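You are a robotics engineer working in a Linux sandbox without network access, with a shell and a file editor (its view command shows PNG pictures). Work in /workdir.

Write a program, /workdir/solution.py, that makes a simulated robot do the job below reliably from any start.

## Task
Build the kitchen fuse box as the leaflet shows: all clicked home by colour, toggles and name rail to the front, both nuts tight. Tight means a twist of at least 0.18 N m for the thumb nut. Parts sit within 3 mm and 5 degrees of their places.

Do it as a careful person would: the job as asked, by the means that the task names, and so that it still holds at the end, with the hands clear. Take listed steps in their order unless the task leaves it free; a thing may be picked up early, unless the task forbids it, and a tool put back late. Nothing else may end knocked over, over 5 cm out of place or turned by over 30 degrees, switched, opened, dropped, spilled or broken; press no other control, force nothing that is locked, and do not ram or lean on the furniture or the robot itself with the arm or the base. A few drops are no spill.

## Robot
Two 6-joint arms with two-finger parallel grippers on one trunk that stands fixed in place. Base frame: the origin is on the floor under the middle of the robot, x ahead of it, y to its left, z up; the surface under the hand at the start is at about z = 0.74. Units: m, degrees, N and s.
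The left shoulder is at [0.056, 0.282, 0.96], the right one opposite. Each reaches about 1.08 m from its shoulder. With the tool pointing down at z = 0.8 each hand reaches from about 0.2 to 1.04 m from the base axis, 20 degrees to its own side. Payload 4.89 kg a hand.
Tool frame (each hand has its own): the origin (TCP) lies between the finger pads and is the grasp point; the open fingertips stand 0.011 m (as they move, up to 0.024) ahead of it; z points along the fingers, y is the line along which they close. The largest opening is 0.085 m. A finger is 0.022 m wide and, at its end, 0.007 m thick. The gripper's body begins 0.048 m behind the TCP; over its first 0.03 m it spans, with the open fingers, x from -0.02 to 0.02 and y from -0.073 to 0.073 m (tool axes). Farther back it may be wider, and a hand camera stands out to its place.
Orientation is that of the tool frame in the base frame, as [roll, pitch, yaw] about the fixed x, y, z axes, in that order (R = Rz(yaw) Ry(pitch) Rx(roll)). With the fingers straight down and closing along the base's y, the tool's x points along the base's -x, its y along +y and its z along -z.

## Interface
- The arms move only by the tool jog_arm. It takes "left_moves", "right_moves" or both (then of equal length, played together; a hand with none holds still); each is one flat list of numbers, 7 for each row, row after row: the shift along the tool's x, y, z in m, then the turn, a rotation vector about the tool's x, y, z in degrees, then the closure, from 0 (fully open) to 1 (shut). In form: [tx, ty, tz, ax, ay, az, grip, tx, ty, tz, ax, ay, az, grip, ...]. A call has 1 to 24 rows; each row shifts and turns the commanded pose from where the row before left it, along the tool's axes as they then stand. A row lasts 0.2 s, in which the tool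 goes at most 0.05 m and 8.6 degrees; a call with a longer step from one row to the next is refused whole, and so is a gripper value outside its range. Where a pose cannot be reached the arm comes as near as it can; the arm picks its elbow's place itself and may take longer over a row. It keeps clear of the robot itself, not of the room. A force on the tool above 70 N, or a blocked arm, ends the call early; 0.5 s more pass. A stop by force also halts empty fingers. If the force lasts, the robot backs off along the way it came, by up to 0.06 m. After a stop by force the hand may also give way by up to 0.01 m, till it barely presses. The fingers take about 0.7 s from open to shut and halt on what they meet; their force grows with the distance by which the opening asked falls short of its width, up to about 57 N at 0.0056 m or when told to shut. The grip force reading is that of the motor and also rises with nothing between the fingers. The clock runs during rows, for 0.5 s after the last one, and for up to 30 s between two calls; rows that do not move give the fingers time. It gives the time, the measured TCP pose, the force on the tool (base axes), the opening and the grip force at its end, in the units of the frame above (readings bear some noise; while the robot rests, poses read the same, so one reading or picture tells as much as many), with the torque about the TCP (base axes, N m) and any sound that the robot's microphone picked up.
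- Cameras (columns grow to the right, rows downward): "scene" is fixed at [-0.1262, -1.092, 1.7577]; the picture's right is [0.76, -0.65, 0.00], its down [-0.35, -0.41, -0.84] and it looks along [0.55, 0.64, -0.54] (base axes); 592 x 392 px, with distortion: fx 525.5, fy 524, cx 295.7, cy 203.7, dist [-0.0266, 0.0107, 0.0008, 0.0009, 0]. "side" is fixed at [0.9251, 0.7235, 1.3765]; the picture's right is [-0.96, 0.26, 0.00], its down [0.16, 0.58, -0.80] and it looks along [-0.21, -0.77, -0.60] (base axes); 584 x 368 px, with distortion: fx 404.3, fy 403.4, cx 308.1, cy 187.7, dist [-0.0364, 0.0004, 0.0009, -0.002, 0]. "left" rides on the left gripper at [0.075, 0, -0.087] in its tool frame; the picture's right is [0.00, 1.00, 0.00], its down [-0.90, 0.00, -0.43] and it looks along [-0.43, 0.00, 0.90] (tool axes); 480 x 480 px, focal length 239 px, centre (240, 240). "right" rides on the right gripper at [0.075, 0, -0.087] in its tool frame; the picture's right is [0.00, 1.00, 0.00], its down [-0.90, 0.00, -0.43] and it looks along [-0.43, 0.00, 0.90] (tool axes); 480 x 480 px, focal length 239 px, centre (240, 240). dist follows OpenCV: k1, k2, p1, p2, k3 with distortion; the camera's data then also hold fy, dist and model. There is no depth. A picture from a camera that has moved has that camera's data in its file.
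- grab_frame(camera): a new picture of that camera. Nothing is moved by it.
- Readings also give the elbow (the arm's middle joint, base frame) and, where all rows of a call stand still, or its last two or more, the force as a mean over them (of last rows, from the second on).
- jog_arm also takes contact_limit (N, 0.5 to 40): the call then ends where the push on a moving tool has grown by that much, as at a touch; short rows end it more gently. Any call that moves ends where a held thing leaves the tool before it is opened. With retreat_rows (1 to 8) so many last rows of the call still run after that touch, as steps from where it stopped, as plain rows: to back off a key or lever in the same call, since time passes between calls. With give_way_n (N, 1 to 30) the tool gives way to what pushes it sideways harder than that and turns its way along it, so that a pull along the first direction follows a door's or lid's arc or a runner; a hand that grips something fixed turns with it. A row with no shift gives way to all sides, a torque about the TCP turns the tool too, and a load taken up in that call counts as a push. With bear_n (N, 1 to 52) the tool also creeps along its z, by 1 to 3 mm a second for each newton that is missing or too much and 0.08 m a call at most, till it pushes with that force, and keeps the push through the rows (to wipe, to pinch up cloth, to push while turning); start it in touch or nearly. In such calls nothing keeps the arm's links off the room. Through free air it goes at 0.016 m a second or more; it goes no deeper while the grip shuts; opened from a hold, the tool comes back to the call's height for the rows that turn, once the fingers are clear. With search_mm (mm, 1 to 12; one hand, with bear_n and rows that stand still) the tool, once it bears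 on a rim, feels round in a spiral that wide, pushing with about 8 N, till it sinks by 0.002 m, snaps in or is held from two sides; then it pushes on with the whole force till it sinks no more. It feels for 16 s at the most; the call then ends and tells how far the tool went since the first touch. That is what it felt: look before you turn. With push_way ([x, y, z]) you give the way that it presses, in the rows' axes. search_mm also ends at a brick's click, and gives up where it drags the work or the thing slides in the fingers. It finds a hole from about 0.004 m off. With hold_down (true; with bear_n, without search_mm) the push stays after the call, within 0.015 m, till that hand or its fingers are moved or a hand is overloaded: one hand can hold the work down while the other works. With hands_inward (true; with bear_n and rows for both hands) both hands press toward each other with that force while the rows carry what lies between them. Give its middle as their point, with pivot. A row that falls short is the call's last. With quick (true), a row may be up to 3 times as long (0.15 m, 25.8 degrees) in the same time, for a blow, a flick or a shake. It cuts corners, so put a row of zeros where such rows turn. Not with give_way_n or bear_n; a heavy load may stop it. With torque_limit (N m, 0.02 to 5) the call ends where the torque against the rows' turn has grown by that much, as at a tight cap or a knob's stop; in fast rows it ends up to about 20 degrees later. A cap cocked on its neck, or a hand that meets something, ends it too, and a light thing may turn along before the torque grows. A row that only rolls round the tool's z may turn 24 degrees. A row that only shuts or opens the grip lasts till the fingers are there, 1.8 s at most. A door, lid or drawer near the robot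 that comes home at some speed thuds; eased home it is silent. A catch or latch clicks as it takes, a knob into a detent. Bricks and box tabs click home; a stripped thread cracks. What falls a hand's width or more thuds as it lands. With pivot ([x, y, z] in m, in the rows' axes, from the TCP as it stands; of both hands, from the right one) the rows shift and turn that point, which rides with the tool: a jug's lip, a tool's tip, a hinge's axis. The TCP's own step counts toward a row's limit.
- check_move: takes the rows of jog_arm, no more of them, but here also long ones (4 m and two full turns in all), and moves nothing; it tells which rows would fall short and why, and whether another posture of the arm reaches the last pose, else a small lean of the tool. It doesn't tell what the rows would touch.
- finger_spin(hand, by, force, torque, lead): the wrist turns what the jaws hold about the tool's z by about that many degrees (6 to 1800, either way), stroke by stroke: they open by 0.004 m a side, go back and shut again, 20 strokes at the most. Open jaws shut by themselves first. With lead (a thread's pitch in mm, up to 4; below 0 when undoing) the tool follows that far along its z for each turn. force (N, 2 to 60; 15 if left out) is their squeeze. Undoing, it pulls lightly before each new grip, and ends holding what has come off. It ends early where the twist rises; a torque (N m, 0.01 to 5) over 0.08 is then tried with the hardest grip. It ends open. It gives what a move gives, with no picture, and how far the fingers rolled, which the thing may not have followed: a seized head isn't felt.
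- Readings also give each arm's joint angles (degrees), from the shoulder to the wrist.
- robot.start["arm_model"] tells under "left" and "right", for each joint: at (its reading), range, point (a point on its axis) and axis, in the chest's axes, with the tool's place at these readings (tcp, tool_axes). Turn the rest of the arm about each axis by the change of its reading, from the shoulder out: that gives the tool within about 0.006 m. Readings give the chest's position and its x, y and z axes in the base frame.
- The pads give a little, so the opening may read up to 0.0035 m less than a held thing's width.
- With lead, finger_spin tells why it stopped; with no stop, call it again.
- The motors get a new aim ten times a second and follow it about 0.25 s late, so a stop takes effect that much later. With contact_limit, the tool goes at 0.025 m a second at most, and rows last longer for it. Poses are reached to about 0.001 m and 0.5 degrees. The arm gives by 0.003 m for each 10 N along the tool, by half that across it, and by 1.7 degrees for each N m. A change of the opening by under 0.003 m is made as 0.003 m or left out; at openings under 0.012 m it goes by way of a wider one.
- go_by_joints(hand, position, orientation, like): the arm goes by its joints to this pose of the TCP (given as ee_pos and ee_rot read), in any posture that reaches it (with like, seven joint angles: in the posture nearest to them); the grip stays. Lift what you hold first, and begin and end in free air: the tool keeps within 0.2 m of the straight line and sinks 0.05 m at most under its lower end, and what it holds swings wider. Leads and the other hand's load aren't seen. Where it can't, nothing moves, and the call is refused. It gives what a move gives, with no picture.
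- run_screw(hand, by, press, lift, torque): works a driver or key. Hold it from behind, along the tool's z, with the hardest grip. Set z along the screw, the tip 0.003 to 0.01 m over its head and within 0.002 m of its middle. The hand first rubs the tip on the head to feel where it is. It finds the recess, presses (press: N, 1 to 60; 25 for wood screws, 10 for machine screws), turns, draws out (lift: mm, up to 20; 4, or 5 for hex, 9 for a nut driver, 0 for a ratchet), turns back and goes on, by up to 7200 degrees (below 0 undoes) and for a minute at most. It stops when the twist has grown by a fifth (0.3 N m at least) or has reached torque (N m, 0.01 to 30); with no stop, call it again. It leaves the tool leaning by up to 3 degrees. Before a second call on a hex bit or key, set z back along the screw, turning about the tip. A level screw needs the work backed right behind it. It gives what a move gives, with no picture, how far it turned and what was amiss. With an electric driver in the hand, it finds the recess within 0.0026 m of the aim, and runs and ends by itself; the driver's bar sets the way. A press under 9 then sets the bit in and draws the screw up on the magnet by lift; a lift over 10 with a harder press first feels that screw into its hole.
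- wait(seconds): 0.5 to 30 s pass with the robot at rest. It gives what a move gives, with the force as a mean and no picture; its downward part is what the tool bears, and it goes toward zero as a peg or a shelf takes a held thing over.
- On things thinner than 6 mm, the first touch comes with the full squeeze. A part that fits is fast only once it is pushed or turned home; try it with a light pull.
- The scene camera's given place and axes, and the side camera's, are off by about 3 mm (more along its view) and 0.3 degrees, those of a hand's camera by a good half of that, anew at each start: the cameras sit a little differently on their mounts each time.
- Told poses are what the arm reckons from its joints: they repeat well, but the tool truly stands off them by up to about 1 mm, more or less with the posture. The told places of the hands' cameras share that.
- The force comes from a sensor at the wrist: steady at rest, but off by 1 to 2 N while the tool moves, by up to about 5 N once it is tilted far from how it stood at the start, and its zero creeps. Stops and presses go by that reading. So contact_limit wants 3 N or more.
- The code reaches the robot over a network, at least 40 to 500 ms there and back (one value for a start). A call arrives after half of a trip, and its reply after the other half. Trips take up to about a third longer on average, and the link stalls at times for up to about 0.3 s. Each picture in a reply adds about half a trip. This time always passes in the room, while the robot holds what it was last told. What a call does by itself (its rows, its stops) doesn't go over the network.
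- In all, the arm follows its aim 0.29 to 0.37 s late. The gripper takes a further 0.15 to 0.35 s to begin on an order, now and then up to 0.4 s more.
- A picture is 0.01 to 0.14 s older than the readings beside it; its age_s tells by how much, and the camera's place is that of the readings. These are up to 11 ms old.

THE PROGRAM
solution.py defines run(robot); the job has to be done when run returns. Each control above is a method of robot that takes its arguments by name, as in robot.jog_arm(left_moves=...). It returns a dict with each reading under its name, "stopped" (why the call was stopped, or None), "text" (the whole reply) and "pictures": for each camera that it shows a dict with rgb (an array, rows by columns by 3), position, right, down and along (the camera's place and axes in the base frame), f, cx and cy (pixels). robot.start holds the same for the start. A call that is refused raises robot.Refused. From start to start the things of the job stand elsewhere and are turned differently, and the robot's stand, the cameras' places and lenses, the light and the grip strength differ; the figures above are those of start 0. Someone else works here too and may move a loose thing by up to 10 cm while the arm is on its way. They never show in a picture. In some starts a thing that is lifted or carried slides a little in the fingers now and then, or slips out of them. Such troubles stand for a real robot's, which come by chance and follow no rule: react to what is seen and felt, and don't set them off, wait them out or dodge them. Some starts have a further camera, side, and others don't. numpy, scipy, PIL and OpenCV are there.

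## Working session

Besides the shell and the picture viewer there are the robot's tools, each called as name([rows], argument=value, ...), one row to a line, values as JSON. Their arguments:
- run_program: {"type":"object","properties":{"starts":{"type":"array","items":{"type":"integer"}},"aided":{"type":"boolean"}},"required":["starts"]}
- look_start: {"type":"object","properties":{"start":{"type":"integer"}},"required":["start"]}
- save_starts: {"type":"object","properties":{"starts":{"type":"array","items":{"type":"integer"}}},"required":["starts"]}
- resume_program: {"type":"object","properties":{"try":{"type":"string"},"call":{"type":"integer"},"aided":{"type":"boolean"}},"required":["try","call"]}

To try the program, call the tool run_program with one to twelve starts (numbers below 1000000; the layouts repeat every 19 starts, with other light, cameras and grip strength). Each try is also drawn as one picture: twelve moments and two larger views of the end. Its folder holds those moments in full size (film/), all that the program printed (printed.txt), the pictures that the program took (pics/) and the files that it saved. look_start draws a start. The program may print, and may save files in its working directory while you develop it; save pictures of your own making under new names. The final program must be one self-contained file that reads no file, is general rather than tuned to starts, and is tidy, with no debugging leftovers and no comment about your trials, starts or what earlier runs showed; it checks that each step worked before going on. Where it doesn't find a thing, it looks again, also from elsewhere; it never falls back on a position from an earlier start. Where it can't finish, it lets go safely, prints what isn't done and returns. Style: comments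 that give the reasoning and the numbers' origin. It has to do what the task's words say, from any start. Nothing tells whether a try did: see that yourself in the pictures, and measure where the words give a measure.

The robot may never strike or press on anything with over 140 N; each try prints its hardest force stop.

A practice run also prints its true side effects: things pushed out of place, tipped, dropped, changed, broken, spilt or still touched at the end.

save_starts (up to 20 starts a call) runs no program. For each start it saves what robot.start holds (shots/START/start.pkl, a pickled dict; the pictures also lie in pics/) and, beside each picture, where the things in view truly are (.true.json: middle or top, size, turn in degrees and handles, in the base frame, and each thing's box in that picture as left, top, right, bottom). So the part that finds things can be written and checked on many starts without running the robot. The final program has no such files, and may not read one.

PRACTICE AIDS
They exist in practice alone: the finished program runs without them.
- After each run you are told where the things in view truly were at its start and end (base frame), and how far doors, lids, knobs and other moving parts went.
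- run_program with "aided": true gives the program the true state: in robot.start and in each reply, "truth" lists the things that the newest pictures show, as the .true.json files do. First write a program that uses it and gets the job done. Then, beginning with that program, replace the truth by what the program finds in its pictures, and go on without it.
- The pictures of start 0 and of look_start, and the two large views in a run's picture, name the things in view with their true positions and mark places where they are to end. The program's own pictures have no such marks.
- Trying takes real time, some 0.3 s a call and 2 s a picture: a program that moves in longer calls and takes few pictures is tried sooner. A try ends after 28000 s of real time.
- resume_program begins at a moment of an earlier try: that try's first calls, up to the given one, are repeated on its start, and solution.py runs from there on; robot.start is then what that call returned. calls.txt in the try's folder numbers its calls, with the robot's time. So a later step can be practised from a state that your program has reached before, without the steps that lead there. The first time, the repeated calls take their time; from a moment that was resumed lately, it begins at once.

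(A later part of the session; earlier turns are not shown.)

```bash
cd /workdir && cat src/c_arm.py src/d_motion.py
```

```text
# ---------------------------------------------------------------------------------------------------- the arms
# Link lengths are those of robot.start["arm_model"]. The left arm is the mirror image of the right one.

SHOULDER = np.array([60.0, -420.0, 960.0])
UPPER_ARM, FOREARM, SIDE_STEP, WRIST_LINK, TOOL_LENGTH = 425.0, 392.0, 134.0, 100.0, 242.1
# The joints' ranges, narrowed to keep the arm off the other one (first joint) and the hand off the forearm (fifth),
# and a reserve for corrections. The elbow's is large because near full stretch a millimetre takes several degrees.
JOINT_LOW, JOINT_HIGH = np.array([-100, -60, 4, -60, 15, -174]), np.array([62, 108, 160, 250, 143, 174])
RESERVE = np.array([2, 2, 9, 3, 3, 4])
OPEN = 85.0
DOWN = turn(180 * Y)  # fingers down, camera toward the robot
# The camera in the tool's frame; its axes are the picture's right, the picture's down and the way it looks.
CAMERA = pose((75, 0, -87), Rotation.from_matrix([[0, -0.9023, -0.4311], [1, 0, 0], [0, -0.4311, 0.9023]]).as_matrix())


def mirror(side):
    return np.array([1.0, 1.0 if side == "right" else -1.0, 1.0])


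def dot(a, b):
    return np.einsum("...i,...i", a, b)


def joints_for(side, tools):
    """The joint angles for one or many tool poses, elbow up. Where the arm is too short, they are those at full stretch."""
    x, z, place = (tools[..., :3, k] * mirror(side) for k in (0, 2, 3))
    wrist = place - TOOL_LENGTH * z - SHOULDER
    swing = np.arctan2(wrist[..., 1], wrist[..., 0]) - np.arcsin(SIDE_STEP / np.maximum(np.hypot(wrist[..., 0], wrist[..., 1]), SIDE_STEP))
    outward = np.stack([np.cos(swing), np.sin(swing), 0 * swing], -1)
    across = np.cross(Z, outward)
    link = unit(np.cross(z, across))
    far, high = dot(wrist - WRIST_LINK * link, outward), (wrist - WRIST_LINK * link)[..., 2]
    elbow = np.arccos(np.clip((far ** 2 + high ** 2 - UPPER_ARM ** 2 - FOREARM ** 2) / (2 * UPPER_ARM * FOREARM), -1, 1))
    lift = np.arctan2(far, high) - np.arctan2(FOREARM * np.sin(elbow), UPPER_ARM + FOREARM * np.cos(elbow))
    nod = lift + elbow + np.arctan2(link[..., 2], dot(link, outward))
    roll = np.arctan2(dot(np.cross(x, link), z), -dot(link, x))
    return np.degrees(np.stack([swing, lift, elbow, nod, np.arccos(np.clip(dot(z, across), -1, 1)), roll], -1))


def in_range(joints, reserves=1.0):
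    return ((joints >= JOINT_LOW + reserves * RESERVE) & (joints <= JOINT_HIGH - reserves * RESERVE)).all(-1)


def reachable(side, tools, reserves=1.0):
    """Whether the joints are in range for tool poses, and the wrist is clear of the trunk."""
    return in_range(joints_for(side, tools), reserves) & (tools[..., 0, 3] - TOOL_LENGTH * tools[..., 0, 2] > 270 + 30 * min(reserves, 1))


def posture(side, joints):
    """For joint angles: the tool's pose, and balls (centre, radius) that cover the arm's links."""
    swing, lift, elbow, nod, lean, roll = np.radians(joints)
    outward = np.array([np.cos(swing), np.sin(swing), 0])
    across = np.array([-outward[1], outward[0], 0])
    knee = SHOULDER + UPPER_ARM * (np.sin(lift) * outward + np.cos(lift) * Z)
    first = knee + FOREARM * (np.sin(lift + elbow) * outward + np.cos(lift + elbow) * Z)
    rise = nod - lift - elbow
    link = np.cos(rise) * outward + np.sin(rise) * Z
    z = np.cos(lean) * across + np.sin(lean) * (np.sin(rise) * outward - np.cos(rise) * Z)
    x = -np.cos(roll) * link - np.sin(roll) * np.cross(z, link)
    second = first + SIDE_STEP * across + WRIST_LINK * link
    rods = [(SHOULDER + 138 * across, knee + 138 * across, 62, 7), (knee, knee + 138 * across, 62, 3),
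            (knee, first + 0.03 * (first - knee), 61, 14), (first, first + 127 * across, 42, 7),
            (second - 112 * link, second + 10 * link, 42, 7), (second - 20 * z, second + 70 * z, 44, 6)]
    balls = np.vstack([np.c_[np.linspace(a, b, count) * mirror(side), np.full(count, r)] for a, b, r, count in rods])
    x, z = x * mirror(side), z * mirror(side)
    return pose((second + TOOL_LENGTH * z * mirror(side)) * mirror(side), np.stack([x, np.cross(z, x), z], 1)), balls


def reach_of_tips(opening):
    """How far the fingertips stand ahead of the TCP: they swing on links 57.5 long, from 11 when open to 24."""
    return np.sqrt(57.5 ** 2 - (opening / 2 - 5.5) ** 2) - 33


def hand_solids(opening):
    """The hand in the tool's frame, as measured in pictures of it; the fingers come first."""
    tip, inner = reach_of_tips(opening), opening / 2
    fingers, links = [], []
    for s in (-1, 1):
        fingers += [box((-11, 11), (s * inner, s * (inner + 7.2)), (tip - 37.5, tip), "black"),
                    prism((-8, 8), [(s * (inner + y), tip - z) for y, z in ((7, 7), (11.5, 11), (13, 38), (7, 38))], "black")]
        knuckle, outer = np.array([inner + 7.7, tip - 47]), np.array([inner + 25.7, tip - 53.5])
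        for half, rod in ((19.5, [knuckle, (13.2, -80)]), (13, [knuckle, outer, (inner + 22, -92), (30, -88)])):
            outline = [(s * (y + dy), z + dz) for y, z in rod for dy, dz in ((7.5, 3), (3, 7.5), (-3, 7.5), (-7.5, 3), (0, -7))]
            links.append(prism((-half, half), outline, "black"))
    return fingers + links + [
        box((-20, 20), (-26, 26), (-90, -48), "black"), cylinder(0, 0, 40.5, (-175, -84), "black", 12),
        box((-57, -34), (-19, 19), (-126, -84), "black"), box((-47, -38), (-7, 7), (-175, -150), "black")]


CAMERA_BODY = [(np.array([(x, y, z) for y in (-17, 17) for x, z in ((62, -93), (88, -79), (100, -106), (74, -123))], float), "black"),
               box((36, 74), (-8, 8), (-134, -106), "black")]


def skin(solids, spacing):
    """Points about that far apart all over the outside of some solids, their corners included."""
    corners, cloud = np.vstack([corners for corners, _ in solids]), []
    for points, _ in solids:
        for a, b, c in points[ConvexHull(points).simplices]:
            count = int(max(np.linalg.norm([b - a, c - b, a - c], axis=1)) / spacing * 2) + 1
            u, v = np.nonzero(np.add.outer(np.arange(count + 1), np.arange(count + 1)) <= count)
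            cloud.append(a + np.outer(u / count, b - a) + np.outer(v / count, c - a))
    cloud = np.vstack([corners] + cloud)
    keep = np.unique(np.round(cloud / spacing), axis=0, return_index=True)[1]
    cloud = np.unique(np.vstack([corners, cloud[keep]]).round(2), axis=0)
    return cloud[Shape(solids, spacing=50).distance(cloud) > -0.1]


@functools.lru_cache(maxsize=None)
def hand_points(opening):
    """Points all over the hand, closest together on the fingers, for collision tests. The opening is in whole mm."""
    solids = hand_solids(opening)
    return np.vstack([skin(solids[:4], 6), skin(solids[4:] + CAMERA_BODY, 17)])


class Obstacles:
    """Convex solids in the robot's frame, for asking how near points come to any of them."""

    def __init__(self, placed):
        self.planes, low, high = [], [], []
        for shape, frame in placed:
            normals = shape.normals @ frame[:3, :3].T
            self.planes += np.split(np.c_[normals, shape.offsets - normals @ frame[:3, 3]], shape.first[1:])
            corners = apply(frame, shape.corners)
            low.append(np.minimum.reduceat(corners, shape.first_corner))
            high.append(np.maximum.reduceat(corners, shape.first_corner))
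        self.low, self.high = np.vstack(low), np.vstack(high)

    def clearance(self, points, radii=0.0, enough=25.0):
        """The least distance of points (or balls) from the solids, or enough if it is more than that."""
        reach = enough + np.reshape(radii, (-1, 1))
        near = np.flatnonzero(((self.low < (points + reach).max(0)) & (self.high > (points - reach).min(0))).all(1))
        if not len(near):
            return enough
        planes = np.vstack([self.planes[i] for i in near])
        first = np.cumsum([0] + [len(self.planes[i]) for i in near[:-1]])
        distances = np.maximum.reduceat(planes[:, :3] @ points.T + planes[:, 3:], first)
        return min(enough, (distances.min(0) - radii).min())

    def tops(self, grid, margin):
        """For a grid of x and y: the height of the highest solid there, each solid grown by a margin."""
        tops = np.full(grid.shape[:2], -1e3)
        for planes, low, high in zip(self.planes, self.low, self.high):
            within = ((grid >= low[:2] - margin) & (grid <= high[:2] + margin)).all(-1)
            lack, upward = margin - grid[within] @ planes[:, :2].T - planes[:, 3], planes[:, 2] > 0.01
            top = np.minimum((lack[:, upward] / planes[upward, 2]).min(1), high[2] + margin)
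            tops[within] = np.where((np.outer(top, planes[:, 2]) <= lack + 0.01).all(1), np.maximum(tops[within], top), tops[within])
        return tops


# ---------------------------------------------------------------------------------------------------- moving

ROW_LENGTH, ROW_TURN = 47.0, 8.3  # a little under what a row allows


class Trouble(Exception):
    """Something went otherwise than planned; it calls for a new look and another try."""


class Changed(Trouble):
    """Things are not as they were seen; the plan itself was not at fault."""


class GiveUp(Exception):
    """The job cannot be finished."""


def between(a, b, step):
    """The poses for rows of at most that length on the straight way from a to b, b included."""
    vector = turn_of(b[:3, :3] @ a[:3, :3].T)
    count = int(max(apart(a, b)[0] / step, np.linalg.norm(vector) / ROW_TURN)) + 1
    return [pose(a[:3, 3] + s * (b[:3, 3] - a[:3, 3]), turn(s * vector) @ a[:3, :3]) for s in np.arange(1, count + 1) / count]


def by_joints(side, start, goal, length, angle):
    """Postures on the way on which all joints turn evenly, at most that far apart; goal included, start not."""
    first, last = joints_for(side, start), joints_for(side, goal)
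    distance, turning = apart(start, goal)
    count = int(max(distance / length, turning / angle, np.abs(last - first).max() / angle / 1.5)) + 1
    while True:
        postures = [posture(side, first + (last - first) * s) for s in np.arange(count + 1) / count]
        steps = np.array([apart(a[0], b[0]) for a, b in zip(postures, postures[1:])]).max(0) / (length, angle)
        if steps.max() <= 1:
            return postures[1:]
        count = int(count * steps.max()) + 1


def raised(side, tool, points, level):
    """The tool lifted till all its points are above a level, and drawn in if the arm is too short up there."""
    tool = shifted(tool, max(0, level - apply(tool, points)[:, 2].min()) * Z)
    for _ in range(12):
        if in_range(joints_for(side, tool), 0.5):
            return tool
        tool = shifted(tool, 15 * unit((SHOULDER * mirror(side) - tool[:3, 3]) * (1, 1, 0)))
    return None


def room_at(obstacles, tool, balls, points, enough=25.0):
    """The free room round the hand's points and the arm's links; the links, being less well known, need 5 more."""
    return min(obstacles.clearance(apply(tool, points), enough=enough), obstacles.clearance(balls[:, :3], balls[:, 3] + 5, enough))


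def route(side, start, goal, points, obstacles):
    """The lowest direct way from one pose to another that keeps clear of things, as a pose for each row.

    Fast rows cut corners, so 16 mm of room are asked for, except close to an end that has less itself.
    """
    ends = [(end, room_at(obstacles, *posture(side, joints_for(side, end)), points)) for end in (start, goal)]
    best, best_lack = None, np.inf
    for height in (-100, 70, 125, 190, 290):
        stops = [start] + [raised(side, end, points, MAT + height) for end in (start, goal)] + [goal]
        if any(stop is None for stop in stops):
            continue
        legs, lack = [(a, b) for a, b in zip(stops, stops[1:]) if max(apart(a, b)) > 0.01], 0
        for tool, balls in itertools.chain.from_iterable(by_joints(side, a, b, 22, 8) for a, b in legs):
            wanted = min(16, *(room - 1 + 0.12 * apart(end, tool)[0] for end, room in ends))
            lack = max(lack, wanted - room_at(obstacles, tool, balls, points))
            if lack >= best_lack:
                break
        if lack < best_lack:
            best, best_lack = legs, lack
        if lack <= 0:
            break
    if best_lack > 8:
        raise Trouble("there is no free way for the %s hand" % side)
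    # A still row at each corner lets the arm catch up.
    return [tool for a, b in best for tool in [tool for tool, _ in by_joints(side, a, b, ROW_LENGTH, ROW_TURN)] + [b]] or [goal]


class Chart:
    """The table from above, for carrying a part the way on which a fall would do least harm: low over bare ground,
    away from the edges, and from standing breakers, which topple one another. Places are those of the part's centre,
    on a grid of 10 mm in the box's frame.
    """

    SIDES, BELOW = 13, 20  # the room that is kept; a part may slide down by 10 mm unnoticed
    RIM = 50  # the heights are charted every 5 mm, and this many steps farther out for the hand
    LOW, SIZE = np.array([-410, -390]), np.array([83, 62])

    def __init__(self, side, site, obstacles, skittles, points, centre):
        self.side, self.site, self.points, self.centre = side, site, points - centre, centre
        fine = self.LOW + 5 * (np.indices(2 * (self.SIZE + self.RIM)).transpose(1, 2, 0) - self.RIM)
        self.tops = obstacles.tops(fine @ site[:2, :2].T + site[:2, 3], self.SIDES) + self.BELOW - self.SIDES
        self.cells = self.LOW + 10 * np.indices(self.SIZE).transpose(1, 2, 0)
        x, y = self.cells.transpose(2, 0, 1)
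        edge = np.minimum(410 - np.abs(x), np.minimum(y + 390, 240 - y))
        skittle = np.min([np.hypot(x - a, y - b) for a, b in [(1e4, 0), *skittles]], 0)
        self.danger = np.maximum(0, 6 - edge / 15) + np.clip(8 - skittle / 15, 0, 3)

    def tools(self, places, heights, rotation):
        tools = np.tile(pose(-rotation @ self.centre, rotation), (*np.shape(heights), 1, 1))
        tools[..., :2, 3] += places @ self.site[:2, :2].T + self.site[:2, 3]
        tools[..., 2, 3] += heights
        return tools

    def layer(self, rotations):
        """For the hand in all of some orientations: the least height at each cell, and the risk of being there."""
        points = np.vstack([self.points @ (self.site[:3, :3].T @ rotation).T for rotation in rotations])
        points = points[np.argsort(points[:, 2])]
        steps, lowest = np.unique(np.round(points[:, :2] / 5).clip(-self.RIM, self.RIM).astype(int) + self.RIM, axis=0, return_index=True)
        heights = np.full(self.SIZE, MAT + TABLE + self.BELOW - points[0, 2])
        for (i, j), z in zip(steps, points[lowest, 2]):
            np.maximum(heights, self.tops[i:i + 2 * self.SIZE[0]:2, j:j + 2 * self.SIZE[1]:2] - z, out=heights)
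        risks = 1 + np.maximum(0, heights + points[0, 2] - MAT - self.BELOW) / 15 + self.danger
        for rotation in rotations:
            risks[~reachable(self.side, self.tools(self.cells, heights, rotation), 0.6)] = 1e4
        return heights, risks

    def along(self, grid, places):
        return grid[tuple(np.round((places - self.LOW) / 10).clip(0, self.SIZE - 1).astype(int).T)]

    def spread(self, tool):
        """All ways from a pose in its own orientation: the sum of the risk to each cell, and the way to a cell."""
        heights, risks = self.layer([tool[:3, :3]])
        first, index = apply(inverse(self.site) @ tool, self.centre)[:2], np.arange(risks.size).reshape(risks.shape)
        pairs = [(index[1:], index[:-1], 10), (index[:, 1:], index[:, :-1], 10), (index[1:, 1:], index[:-1, :-1], 14), (index[1:, :-1], index[:-1, 1:], 14)]
        a, b, length = np.hstack([(a.ravel(), b.ravel(), np.full(a.size, length)) for a, b, length in pairs])
        graph = sparse.csr_matrix((length * (risks.flat[a] + risks.flat[b]) / 2, (a, b)), shape=(risks.size,) * 2)
        sums, parents = dijkstra(graph, False, self.along(index, first), True)

        def way_to(cell, last_height):
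            chain = [cell]
            while parents[chain[0]] >= 0:
                chain.insert(0, parents[chain[0]])
            places, corners = np.vstack([first, self.cells.reshape(-1, 2)[chain]]), [0]
            spent = np.r_[0, sums[chain]]
            while corners[-1] < len(chain):  # the longest straight stretch that is about as safe
                i = corners[-1]
                corners.append(next(j for j in range(len(chain), i, -1) if j == i + 1 or self.along(risks, np.linspace(places[i], places[j], 150)).mean()
                                    * np.linalg.norm(places[j] - places[i]) < 1.02 * (spent[j] - spent[i]) + 8))
            legs = [np.linspace(a, b, int(np.linalg.norm(b - a) / 27) + 2) for a, b in zip(places[corners], places[corners[1:]])]
            rows = np.vstack(legs)  # each corner comes twice, which makes a still row
            needs = np.array([self.along(heights, np.linspace(a, b, 6)).max() for a, b in zip(rows, rows[1:])])
            needs = np.maximum(np.r_[apply(tool, self.centre)[2], needs], np.r_[needs, last_height])
            covered = np.r_[0, np.cumsum(np.linalg.norm(np.diff(rows, axis=0), axis=1))]
            return list(self.tools(rows, (needs - 1.3 * np.abs(covered - covered[:, None])).max(1), tool[:3, :3]))

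        return sums, way_to

    def way(self, start, goal):
        """The poses from one pose to another, with the turn between them made where it is safest."""
        rotations = [start[:3, :3]] + [tool[:3, :3] for tool, _ in by_joints(self.side, start, goal, 1e4, ROW_TURN - 1)]
        heights, risks = self.layer(rotations)
        (before, way_there), (after, way_back) = self.spread(start), self.spread(goal)
        cell = (before + after + 27 * len(rotations) * risks.ravel()).argmin()
        there, back = way_there(cell, heights.flat[cell]), way_back(cell, heights.flat[cell])
        ends = [apply(way[-1], self.centre)[2] for way in (there, back)]
        turning = [self.tools(self.cells.reshape(-1, 2)[cell], z, rotation) for z, rotation in zip(np.linspace(*ends, len(rotations)), rotations)]
        stops = [start] + there + turning + back[::-1] + [goal, goal]
        return [tool for a, b in zip(stops, stops[1:]) for tool in between(a, b, ROW_LENGTH)]


class Arm:
    """One arm and its latest readings. Moves start from the measured pose, so that errors do not add up."""

    def __init__(self, robot, side):
        self.robot, self.side = robot, side
        self.closure = 0.0  # as last ordered
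        self.mount = CAMERA  # the camera's true place in the tool's frame
        self.load, self.hold, self.width = None, None, 0  # the part in the fingers, its pose in the tool's frame, its width
        self.heard = ""
        self.read(robot.start)

    def read(self, reply):
        rotation = Rotation.from_euler("xyz", reply[self.side + "_ee_rot"], degrees=True).as_matrix()
        self.locate(pose(np.multiply(reply[self.side + "_ee_pos"], 1000), rotation))
        self.force = np.array(reply.get(self.side + "_mean force", reply[self.side + "_contact_force"]), float)
        self.torque = np.array(reply[self.side + "_moment"], float)
        self.opening, self.time = 1000 * reply[self.side + "_opening"], reply["t"]
        self.heard += "".join(line for line in reply["text"].splitlines() if line.startswith("heard"))

    def locate(self, tool):
        self.tool = tool
        if self.load is not None:
            self.load.frame = tool @ self.hold

    def clicked(self):
        return "snap" in self.heard or "click" in self.heard

    def points(self):
        """Points all over the hand and its load, in the tool's frame."""
        points = hand_points(round(self.opening))
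        return points if self.load is None else np.vstack([points, apply(self.hold, self.load.kind.bulk.edge_points)])

    def send(self, rows, **options):
        """Plays rows of shift, turn and closure. Returns why they ended early, or None."""
        rows = np.array(rows, float) / (1000, 1000, 1000, 1, 1, 1, 1)
        for i in range(0, len(rows), 24):
            reply = self.robot.jog_arm(**{self.side + "_moves": rows[i:i + 24].ravel().tolist()}, **options)
            self.read(reply)
            if self.load is not None and self.opening < self.width - 4:
                name, self.load = self.load.kind.name, None
                raise Changed("the %s has left the fingers" % name)
            if "out of reach" in reply["text"]:
                log('   REACH', [l for l in reply["text"].splitlines() if "reach" in l], joints_for(self.side, self.tool))  #D
                raise Trouble("the %s hand has fallen short" % self.side)
            if "blocked" in (reply["stopped"] or ""):
                raise Trouble("the %s arm has met something" % self.side)
            if reply["stopped"]:
                return reply["stopped"]
        return None

    def follow(self, path, **options):
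        """Goes through poses that lie a row apart at most."""
        steps = [inverse(a) @ b for a, b in zip([self.tool] + path, path)]
        return self.send([[*step[:3, 3], *turn_of(step), self.closure] for step in steps], **options)

    def line(self, goal, step=ROW_LENGTH, **options):
        return self.follow(between(self.tool, goal, step), **options)

    def shift(self, by, step=6, **options):
        """Moves the commanded pose, which under load runs ahead of the measured one."""
        count = int(np.linalg.norm(by) / step) + 1
        return self.send([[*(self.tool[:3, :3].T @ by / count), 0, 0, 0, self.closure]] * count, **options)

    def rest(self, **options):
        """Stands still for two rows, which gives the force as a mean."""
        return self.send([[0, 0, 0, 0, 0, 0, self.closure]] * 2, **options)

    def set_opening(self, opening):
        self.closure = float(np.clip(1 - opening / OPEN, 0, 1))
        self.send([[0, 0, 0, 0, 0, 0, self.closure]])

    def travel(self, goal, obstacles, opening=None, site=None, skittles=()):
        """Goes to a pose through free air; empty fingers take up their new opening on the way."""
        points, path = self.points(), None
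        if self.load is not None:
            path = Chart(self.side, site, obstacles, skittles, points, apply(self.hold, self.load.kind.centre)).way(self.tool, goal)
            links = (posture(self.side, joints)[1] for joints in joints_for(self.side, np.array(path)))
            if not reachable(self.side, np.array(path), 0.2).all() or any(obstacles.clearance(balls[:, :3], balls[:, 3]) < 6 for balls in links):
                path = None
            log('   carry', path and (len(path), round(max(apply(t @ self.hold, self.load.kind.bulk.corners)[:, 2].min() for t in path) - MAT)))  #D
        elif opening is not None:
            points, self.closure = np.vstack([points, hand_points(round(opening))]), 1 - opening / OPEN
        stopped = self.follow(path or route(self.side, self.tool, goal, points, obstacles))
        if stopped:
            raise Trouble("the %s hand was stopped on its way: %s" % (self.side, stopped))


def leaning(leans, headings, rolls):
    """Tool orientations: fingers down, rolled, then leant toward each heading."""
    return np.array([turn(lean * (turn(heading * Z) @ X)) @ turn(roll * Z) @ DOWN
                     for lean in leans for heading in (headings if lean else [0]) for roll in rolls])


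VIEWS = leaning((0, 12, 24, 36, 48), range(0, 360, 45), range(0, 360, 30))


def effort(arm, joints):
    """How much the arm has to move to get to these joint angles, in degrees of the slowest joint."""
    return np.abs(joints - joints_for(arm.side, arm.tool)).max(-1)


def view_of(arm, obstacles, target, distance, way=-Z):
    """A pose, with its cost, in which the camera sees a point clear of the fingers and about along a way.

    What the hand leaves free of the picture is wider than high, so its width should lie along the board.
    """
    tools = np.tile(np.eye(4), (len(VIEWS), 1, 1))
    tools[:, :3, :3] = VIEWS
    sights = VIEWS @ turn(-9 * Y) @ Z  # toward the middle of what the hand leaves free
    tools[:, :3, 3] = target - distance * sights - VIEWS @ CAMERA[:3, 3]
    joints = joints_for(arm.side, tools)
    costs = 6 * np.degrees(np.arccos(np.clip(sights @ way, -1, 1))) + 260 * np.abs(VIEWS[:, 0, 1]) + effort(arm, joints)
    costs[~reachable(arm.side, tools, 2)] = np.inf
    for i in np.argsort(costs)[:60]:
        if costs[i] < np.inf and room_at(obstacles, *posture(arm.side, joints[i]), hand_points(round(OPEN))) > 20:
            return costs[i], tools[i]
    return np.inf, None
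```

```bash
cd /workdir && cat dev/wrap.py; ls runs/016_start265/pics | grep -E "^2[2-5]"; sed -n 160,194p runs/016_start265/log.txt | sed -E 's/ +/ /g' | cut -c1-200
```

```text
# ---- dev logging
import time as _time, traceback as _tb
np.set_printoptions(precision=2, suppress=True, linewidth=200)
_LIMIT = 1600
_S = dict(t=0, calls=0, truth=None, pics=2, out=None)
def log(*a):
    if a[0] == 'TROUBLE': _S['tr'] = _S.get('tr', 0) + 1
    if _S['out'] is None: _S['out'] = open('log.txt', 'w')
    print('%6.1f c%d' % (_S['t'], _S['calls']), *[round(float(x), 2) if isinstance(x, (float, np.floating)) else x for x in a], file=_S['out'], flush=True)
_NAMES = {'cover': 'fuse box cover', 'yellow breaker': 'hob breaker', 'blue breaker': 'appliance breaker', 'grey breaker': 'socket breaker', 'red breaker': 'light breaker', 'busbar': 'comb busbar'}
def note(job, picture):
    import pickle
    arm = job.arm; w = job.world
    st = dict(side=arm.side, mount=arm.mount, opening=arm.opening, site=w.site, box=w.box.frame, done=job.done, built=_S.get('built'), leaning=[bool(p.pictures) for p in w.parts], load=arm.load and arm.load.kind.name, hold=arm.hold,
              parts=[(p.kind.name, p.frame) for p in w.parts], truth=_S['truth'], t=_S['t'], pic=_S['pics'], tool=picture.tool)
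    with open('notes.pkl', 'ab') as f: pickle.dump(st, f)
    msg = ''
    if arm.load is not None and _S['truth']:
        k = arm.load.kind; mid = apply(arm.load.frame, k.shape.middle)
        c = [t for t in _S['truth'] if t['name'] == _NAMES.get(k.name, k.name)]
        if c:
            t = min(c, key=lambda t: np.linalg.norm(np.array(t['centre']) * 1000 - mid))
            msg = ('true-est', arm.tool[:3, :3].T @ (np.array(t['centre']) * 1000 - mid), 'tilt', t['tilt'])
    log('  pic', _S['pics'], arm.side, *msg)
class _Limit(BaseException): pass
class _Spy:
    def __init__(s, r): s.r = r; s.start = r.start; s.Refused = r.Refused
    def __getattr__(s, n):
        def f(**k):
            if _S['t'] > _LIMIT or _S.get('tr', 0) > 14: raise _Limit('dev limit')
            r = getattr(s.r, n)(**k); _S['calls'] += 1
            if 't' in r: _S['t'] = r['t']
            if n == 'finger_spin': log('  SPIN', k, r['text'][-420:].replace(chr(10), ' | '))
            if n == 'grab_frame': _S['truth'] = r.get('truth'); _S['pics'] += 1
            if r.get('stopped') and 'changed by as much' not in r['stopped']: log('  STOP', r['stopped'])
            if 'heard' in r.get('text', '') and 'snap' not in r['text']: log('  HEARD', [l for l in r['text'].splitlines() if 'heard' in l])
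            return r
        return f
_run = run
def run(robot):
    try: _run(_Spy(robot))
    except _Limit: log('LIMIT'); print('dev limit')
    log('END cpu', _time.process_time())
222_right.json
222_right.png
224_right.json
224_right.png
232_right.json
232_right.png
236_right.json
236_right.png
245_right.json
245_right.png
247_right.json
247_right.png
253_right.json
253_right.png
258_right.json
258_right.png
 448.1 c198 box 0.72 0.77 [ 0.57 -0.56 1.07] [ 0.01 -0.04 0.02]
 448.1 c198 held 0.55 other 0.56 moved [ 0.23 0.04 -0.7 ] [ 0.4 -0.04 -1.32] [ 0.13 -0.25 -0.09]
 456.4 c202 pic 36 right
 456.4 c202 box 0.70 0.81 [ 0.42 -0.85 0.94] [-0.02 -0.04 -0.03]
 456.4 c202 held 0.51 other 0.58 moved [ 0.46 -0.05 -0.14] [ 0.86 -0.02 -0.16] [-0.04 0.71 -0.08]
 461.1 c204 contact [0.06 0.36 1.85] [0.36 0.23 1.96]
 462.4 c205 press 14 [-0.84 -0.57 11.66] [ 0.2 0.1 -0.2] 
 463.6 c206 press 26 [-0.74 -1.17 24.06] [ 0.4 0.2 -1.4] heard: snap
 464.9 c207 gap 0.48
 467.6 c210 pic 37 right
 467.6 c210 STEP blue breaker
 467.6 c210 plan blue breaker right seat (0, 0) cost 22 tests 48/644 room 6.0 6.0 zone 0 lean 0 0 w 45.0 61 55 tip [ 8. 0. 46.5]
 471.4 c212 pic 38 right
 471.4 c212 review blue breaker 0.65 1.00 [2.02 1.21 0.08] [-0.2 -0.05 0.42]
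 477.4 c215 shut 45.2 [0.79 0.62 1. ]
 479.1 c216 carry (18, 51)
 483.8 c218 pic 39 right
 483.8 c218 box 0.74 0.69 [ 0.23 -0.52 1.31] [-0.02 -0.01 -0.02]
 483.8 c218 held 0.53 other 0.53 moved [-0.18 -0.22 -0.73] [-0.09 -0.33 -1.3 ] [ 0.47 -0.26 -0.31]
 492.1 c222 pic 40 right
 492.1 c222 box 0.69 0.81 [ 0.45 -0.93 0.9 ] [-0.01 -0.03 -0.02]
 492.1 c222 held 0.57 other 0.64 moved [ 0.62 0. -0.1 ] [ 0.86 -0. -0.13] [-0.12 0.7 -0.04]
 498.9 c226 contact [-0.63 0.38 1.91] [-0.13 0.73 2.38]
 500.2 c227 press 14 [ 0.47 -0.47 11.58] [ 0.2 -0.1 -0.2] 
 501.5 c228 press 26 [-1.23 -1.47 23.28] [ 0.4 0.1 -0.3] 
 502.8 c229 press 37 [-3.83 -4.07 34.88] [ 0.7 -0.7 -1.4] heard: snap
 504.2 c230 gap 0.57
 506.9 c233 pic 41 right
 506.9 c233 STEP grey breaker
 506.9 c233 plan grey breaker right seat (0, 0) cost 20 tests 48/730 room 6.0 6.0 zone 0 lean 0 0 w 45.0 61 55 tip [ 8. 0. 46.5]
 511.2 c235 pic 42 right
 511.2 c235 review grey breaker 0.70 1.00 [ 0.11 -0.35 0.16] [-0.07 -0.01 -0.09]
 516.4 c237 shut 44.7 [0.5 0.12 0.98]
 518.2 c238 carry (22, 51)
 520.0 c239 STOP stopped in row 5 (right hand): the force on the tool passed its limit at 70 N (the readings are from after the stop); the commanded pose is now the measured one
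```

```bash
cd /workdir && cat src/g_world.py
```

```text
# ---------------------------------------------------------------------------------------------------- what lies where

# Till the box is found, the hands stay above everything; while a part is missing, above the tallest part.
TALLEST = 85
EVERYTHING = Shape([box((250, 1500), (-900, 900), (0, MAT + 210), "table")], spacing=500)
ANY_PART = Shape([box((-410, 410), (-390, 215), (TABLE, TALLEST), "table")], spacing=500)
BEHIND = Shape(LEAFLET, spacing=200)


class Part:
    def __init__(self, kind, frame, score):
        self.kind, self.frame, self.score = kind, frame, score
        self.pictures = []  # for a part that leans: those from which its pose was worked out


def separation(a, b):
    return b.kind.bulk.distance(apply(inverse(b.frame) @ a.frame, a.kind.bulk.edge_points)).min()


def clash(a, b):
    """Whether two parts would take up the same room."""
    def reaches_into(one, other):
        core = 0.6 * one.kind.bulk.edge_points + 0.4 * one.kind.centre
        return other.kind.bulk.distance(apply(inverse(other.frame) @ one.frame, core)).min() < -1

    near = np.linalg.norm(apply(a.frame, a.kind.shape.middle) - apply(b.frame, b.kind.shape.middle)) < a.kind.shape.radius + b.kind.shape.radius
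    return near and (reaches_into(a, b) or reaches_into(b, a))


def same_pose(kind, a, b):
    """Whether two poses of a part are within 10 mm and 20 degrees of each other, its twins considered."""
    return any(np.less(apart(a @ pose(kind.centre), b @ twin @ pose(kind.centre)), (10, 20)).all() for twin in kind.twins)


def level(frame):
    """The level pose on the mat that has the same place and heading."""
    return pose((*frame[:2, 3], MAT), turn(np.degrees(np.arctan2(frame[1, 0], frame[0, 0])) * Z))


class World:
    """What the pictures have told so far: the workplace, the box as far as it is built, and the loose parts."""

    def __init__(self):
        self.site = None  # the pose of the furniture, which is that of the box when first seen
        self.box = Part(BASE, None, 0)
        self.parts = []
        self.needed = collections.Counter(kind for kind, _ in STEPS)
        self.leads = []  # the places that call for a closer look
        self.inspected = []  # and those that have had one in the present search
        self.glimpses = []  # what has looked somewhat like a missing part
        self.refuted = []  # the parts that a later picture did not show where they had been seen

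    def at_hand(self, kind):
        return [part for part in self.parts if part.kind is kind]

    def missing(self):
        return self.needed - collections.Counter(part.kind for part in self.parts)

    def note_lead(self, part):
        place = apply(part.frame, part.kind.centre)[:2]
        if all(np.linalg.norm(place - lead) > 60 for lead in self.leads):
            self.leads.append(place)

    def lose(self, part):
        self.parts.remove(part)
        self.note_lead(part)

    def build_in(self, part, place):
        """From now on the part belongs to the box, and helps to tell where that is."""
        solids = self.box.kind.solids + [(apply(place, corners), colour) for corners, colour in part.kind.solids]
        self.box.kind = Kind("box", solids, None, BASE.centre, [])
        self.parts.remove(part)
        self.needed[part.kind] -= 1

    def skittles(self, without):
        """Where breakers stand loose, in the furniture's frame."""
        return [(inverse(self.site) @ part.frame)[:2, 3] for part in self.parts
                if part.kind in BREAKERS.values() and part.frame[2, 2] > 0.9 and part is not without]

    def scene(self, *without):
        return [(WORKPLACE, self.site)] + [(p.kind.shape, p.frame) for p in [self.box] + self.parts if p not in without]

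    def obstacles(self, without=None, unknown=False):
        if self.site is None:
            return Obstacles([(EVERYTHING, np.eye(4))])
        fixed = [WORKPLACE, BEHIND] + [ANY_PART] * unknown
        return Obstacles([(shape, self.site) for shape in fixed] + [(p.kind.bulk, p.frame) for p in [self.box] + self.parts if p is not without])

    def free_places(self, part, rotation):
        """The poses on the bare table in front of the board in which a part, turned that way, is well clear of all else."""
        kind = part.kind
        corners = (kind.bulk.corners - kind.centre) @ rotation.T @ self.site[:3, :3]
        y, z = min(-225, -155 - corners[:, 1].max()), TABLE - corners[:, 2].min()
        for x in (0, -150, 150, -270, 270):
            there = Part(kind, pose(apply(self.site, (x, y, z)) - rotation @ kind.centre, rotation), 0)
            near = [other for other in self.parts if other is not part and apart(there.frame, other.frame)[0] < 380]
            if y + corners[:, 1].min() > -375 and all(min(separation(there, other), separation(other, there)) > 45 for other in near):
                yield there.frame

    def find_box(self, picture):
        """Searches the whole picture for the box."""
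        overhead, kind = Overhead(picture, (250, -550), (1250, 550), []), self.box.kind
        score, share, frame = best_of(fit_lying([picture], kind, frame, [(WORKPLACE, frame if self.site is None else self.site)])
                                      for _, frame in overhead.matches(kind, 0, 3))
        log('find_box %.2f %.2f' % (score, share), frame[:3, 3])  #D
        if score > SEEN and share > 0.6:
            self.box.frame, self.box.score = level(frame), score

    def sight_box(self, picture):
        """Fits the box near where it was. It is loose and may have been nudged."""
        kind, scene, start = self.box.kind, self.scene(self.box), level(self.box.frame)
        seen = fitted([picture], kind, start, scene, (2.5, 2.5, 0.7, 0.15, 0.15, 1), 5)
        if seen.score < 0.5:
            wider = fit([picture], kind.shape, start, scene, (8, 8, 0.5, 0.1, 0.1, 4), 16)
            other = fitted([picture], kind, wider, scene, (3, 3, 0.7, 0.15, 0.15, 2), 5)
            seen = other if other.score > seen.score + 0.12 else seen
        log('   box %.2f %.2f' % seen[:2], (inverse(self.site) @ seen.frame)[:3, 3], turn_of(inverse(self.site) @ seen.frame))  #D
        return seen

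    def follow_box(self, picture):
        """Corrects the box's pose by a picture that shows a part of it."""
        seen = self.sight_box(picture)
        if seen.score < 0.25:
            self.box.score = 0
            raise Changed("the box is not where it was")
        self.box.frame = seen.frame

    def was_refuted(self, part):
        return any(other.kind is part.kind and same_pose(part.kind, part.frame, other.frame) for other in self.refuted)

    def review(self, picture, chosen=None):
        """Corrects the pose of the chosen part, and checks that the others in the picture are where they were.

        A part that is hidden is not doubted, nor is one that was found again where it had been missed.
        """
        for part in sorted(self.parts, key=lambda part: part is chosen):
            kind, scene, proven = part.kind, self.scene(part), self.was_refuted(part)
            score, share = agreement(picture, kind, part.frame, scene)
            if share < 0.3 or (part is not chosen and (share < 0.7 or score > 0.35 or proven)):
                continue
            if not part.pictures:
                seen = fit_lying([picture], kind, part.frame, scene, 7)
            elif part is chosen:
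                part.pictures = [picture] + part.pictures[-5:]
                seen = nudged(picture, kind, fit_leaning(part.pictures, kind, part.frame, scene).frame, scene)
            else:
                seen = nudged(picture, kind, part.frame, scene)
            log('   review', part.kind.name, '%.2f %.2f' % (seen.score, share), (seen.frame - part.frame)[:3, 3], turn_of(seen.frame @ inverse(part.frame)))  #D
            # A fit that lands far off may have met the wrong edges; only the chosen part gets a second look anyway.
            if seen.score > 0.36 and (part is chosen or same_pose(kind, part.frame, seen.frame)):
                part.frame, part.score = seen.frame, max(seen.score, SEEN if part is chosen else part.score)
            elif not (proven and seen.score > 0.2):
                self.refuted.append(part)
                self.lose(part)

    def on_table(self, part):
        """The leaflet's pictures, behind the board, are not parts. Only a bar starts near enough to fall off there."""
        x, y, z = apply(inverse(self.site) @ part.frame, part.kind.centre)
        return z > TABLE - 10 and (abs(x) > 260 or y < (235 if part.kind in BARS else 200))

    def guesses(self, overhead, kind, stances, floors, count):
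        """That many different poses of a kind of part whose templates match, the best first."""
        matches = [match for floor in floors for stance in stances for match in overhead.matches(kind, stance, self.needed[kind] + 2, floor)]
        scene, frames = self.scene(), []
        for match, frame in sorted(matches, key=lambda match: -match[0])[:12 * count]:
            if match > 0.45 and len(frames) < count:
                # The cover is large enough for its match to tell its height.
                part = Part(kind, frame if kind is COVER else rested(overhead.picture, kind, frame, scene), 0)
                new = not any(same_pose(kind, part.frame, other) for other in frames)
                if new and self.on_table(part) and not any(clash(part, other) for other in self.parts):
                    frames.append(part.frame)
        return frames

    def accept(self, pictures, found, known=()):
        """Takes the best explanations first; each new one has to hold with the others in the scene."""
        for part in sorted([*known, *found], key=lambda part: -part.score - 0.05 * (part in known)):
            # Several pictures give a wrong pose of a boxy part up to 0.5.
            enough = SURE if self.was_refuted(part) and part not in known else SEEN + 0.05 * (len(pictures) > 1)
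            if part.score >= enough and self.missing()[part.kind] and not any(clash(part, other) for other in self.parts):
                score, share, _ = judged(pictures, part.kind, part.frame, self.scene())
                if part in known or (score > 0.42 - 0.12 * (len(pictures) > 1) and share > 0.42):
                    self.parts.append(part)
                    if part not in known: log('   found', part.kind.name, '%.2f' % part.score, apply(inverse(self.site) @ part.frame, part.kind.shape.middle), 'up', part.frame[2, :3])  #D
        if not self.missing():
            self.leads = []

    def search(self, picture, contested=(), usual=False):
        """Looks for missing parts that lie flat, and for a better pose for those contested parts that are in doubt.

        usual: only as they are laid out for work, which is upright or, for some, on the side.
        """
        doubtful = [part for part in contested if part in self.parts and part.score < SURE and not part.pictures]
        self.parts = [part for part in self.parts if part not in doubtful]
        scene, corners, found = self.scene(), apply(self.site, [(-450, -430, 0), (450, 300, 0)]), []
        overhead = Overhead(picture, corners.min(0), corners.max(0), [] if usual else scene)
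        for kind in self.missing():
            stances = range({SWITCH: 3, NEUTRAL_BAR: 2, EARTH_BAR: 2}.get(kind, 1) if usual else len(kind.rests))
            for frame in self.guesses(overhead, kind, stances, [0], 5):
                score, share, frame = fit_lying([picture], kind, frame, scene)
                # One picture cannot tell a part on top of another from that other one.
                grounded = apply(frame, kind.bulk.corners)[:, 2].min() < MAT + (15 if kind is BUSBAR else 3)
                found.append(Part(kind, frame, score * min(1, 0.3 + share) * (share > 0.5 and grounded)))
        self.accept([picture], found, doubtful)
        for part in found:
            if part in self.parts and not steady(part.kind, part.frame, self.scene(part)):
                self.lose(part)
        self.glimpses += [part for part in found if part.score > 0.2 and part not in self.parts]

    def likely_places(self, kind, glimpses):
        """Where something like a kind of part has been glimpsed that is nothing else, the most alike first."""
        places = []
        for part in sorted(glimpses, key=lambda part: -part.score):
            place = apply(part.frame, kind.centre)[:2]
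            new = all(np.linalg.norm(place - other) > 55 for other in places + self.inspected + self.leads)
            if part.kind is kind and new and not any(clash(part, other) for other in self.parts):
                places.append(place)
        return places

    def study(self, pictures, place):
        """Takes in pictures of a place where something has happened. A fallen part may hide the box, or have shifted it."""
        box = self.sight_box(pictures[0])
        if box.share > 0.6 and box.score > 0.5:
            self.box.frame = box.frame
        elif box.share > 0.6:
            self.find_box(pictures[0])
        self.review(pictures[0])
        self.search_closely(pictures, place)

    def search_closely(self, pictures, place):
        """Looks for the missing parts round a place, however they may have fallen, in pictures from several sides.

        The many ways of leaning are tried only where no flat pose explains the pictures well.
        """
        overhead, found = Overhead(pictures[0], place - 170, place + 170, self.scene()), []
        for leaning in (False, True):
            self.parts = [part for part in self.parts if part not in found or part.score > SURE]
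            scene = self.scene()
            for kind in self.missing():
                stances = range(len(kind.rests), len(kind.stances)) if leaning else range(len(kind.rests))
                for frame in self.guesses(overhead, kind, stances, (-5, 30, 75)[:3 - leaning], 16 if leaning else 10):
                    score, _, frame = fit_leaning(pictures, kind, frame, scene)
                    part, resting = Part(kind, frame, score), apart(frame, rested(pictures[0], kind, frame, scene))[0] < 7
                    if not (resting and lies_flat(kind, frame) and steady(kind, frame, scene)):
                        part.pictures = pictures
                    # The cover may be poised on the studs, which are too thin to count as ground.
                    if self.on_table(part) and (resting or (kind is COVER and separation(self.box, part) < 3)):
                        found.append(part)
            self.accept(pictures, [part for part in found if part not in self.parts])
        self.inspected.append(place)
        for kind in self.missing():  # what looks promising gets a look of its own
            for lead in self.likely_places(kind, [part for part in found if part.score > 0.33])[:1]:
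                self.leads.append(lead)
```

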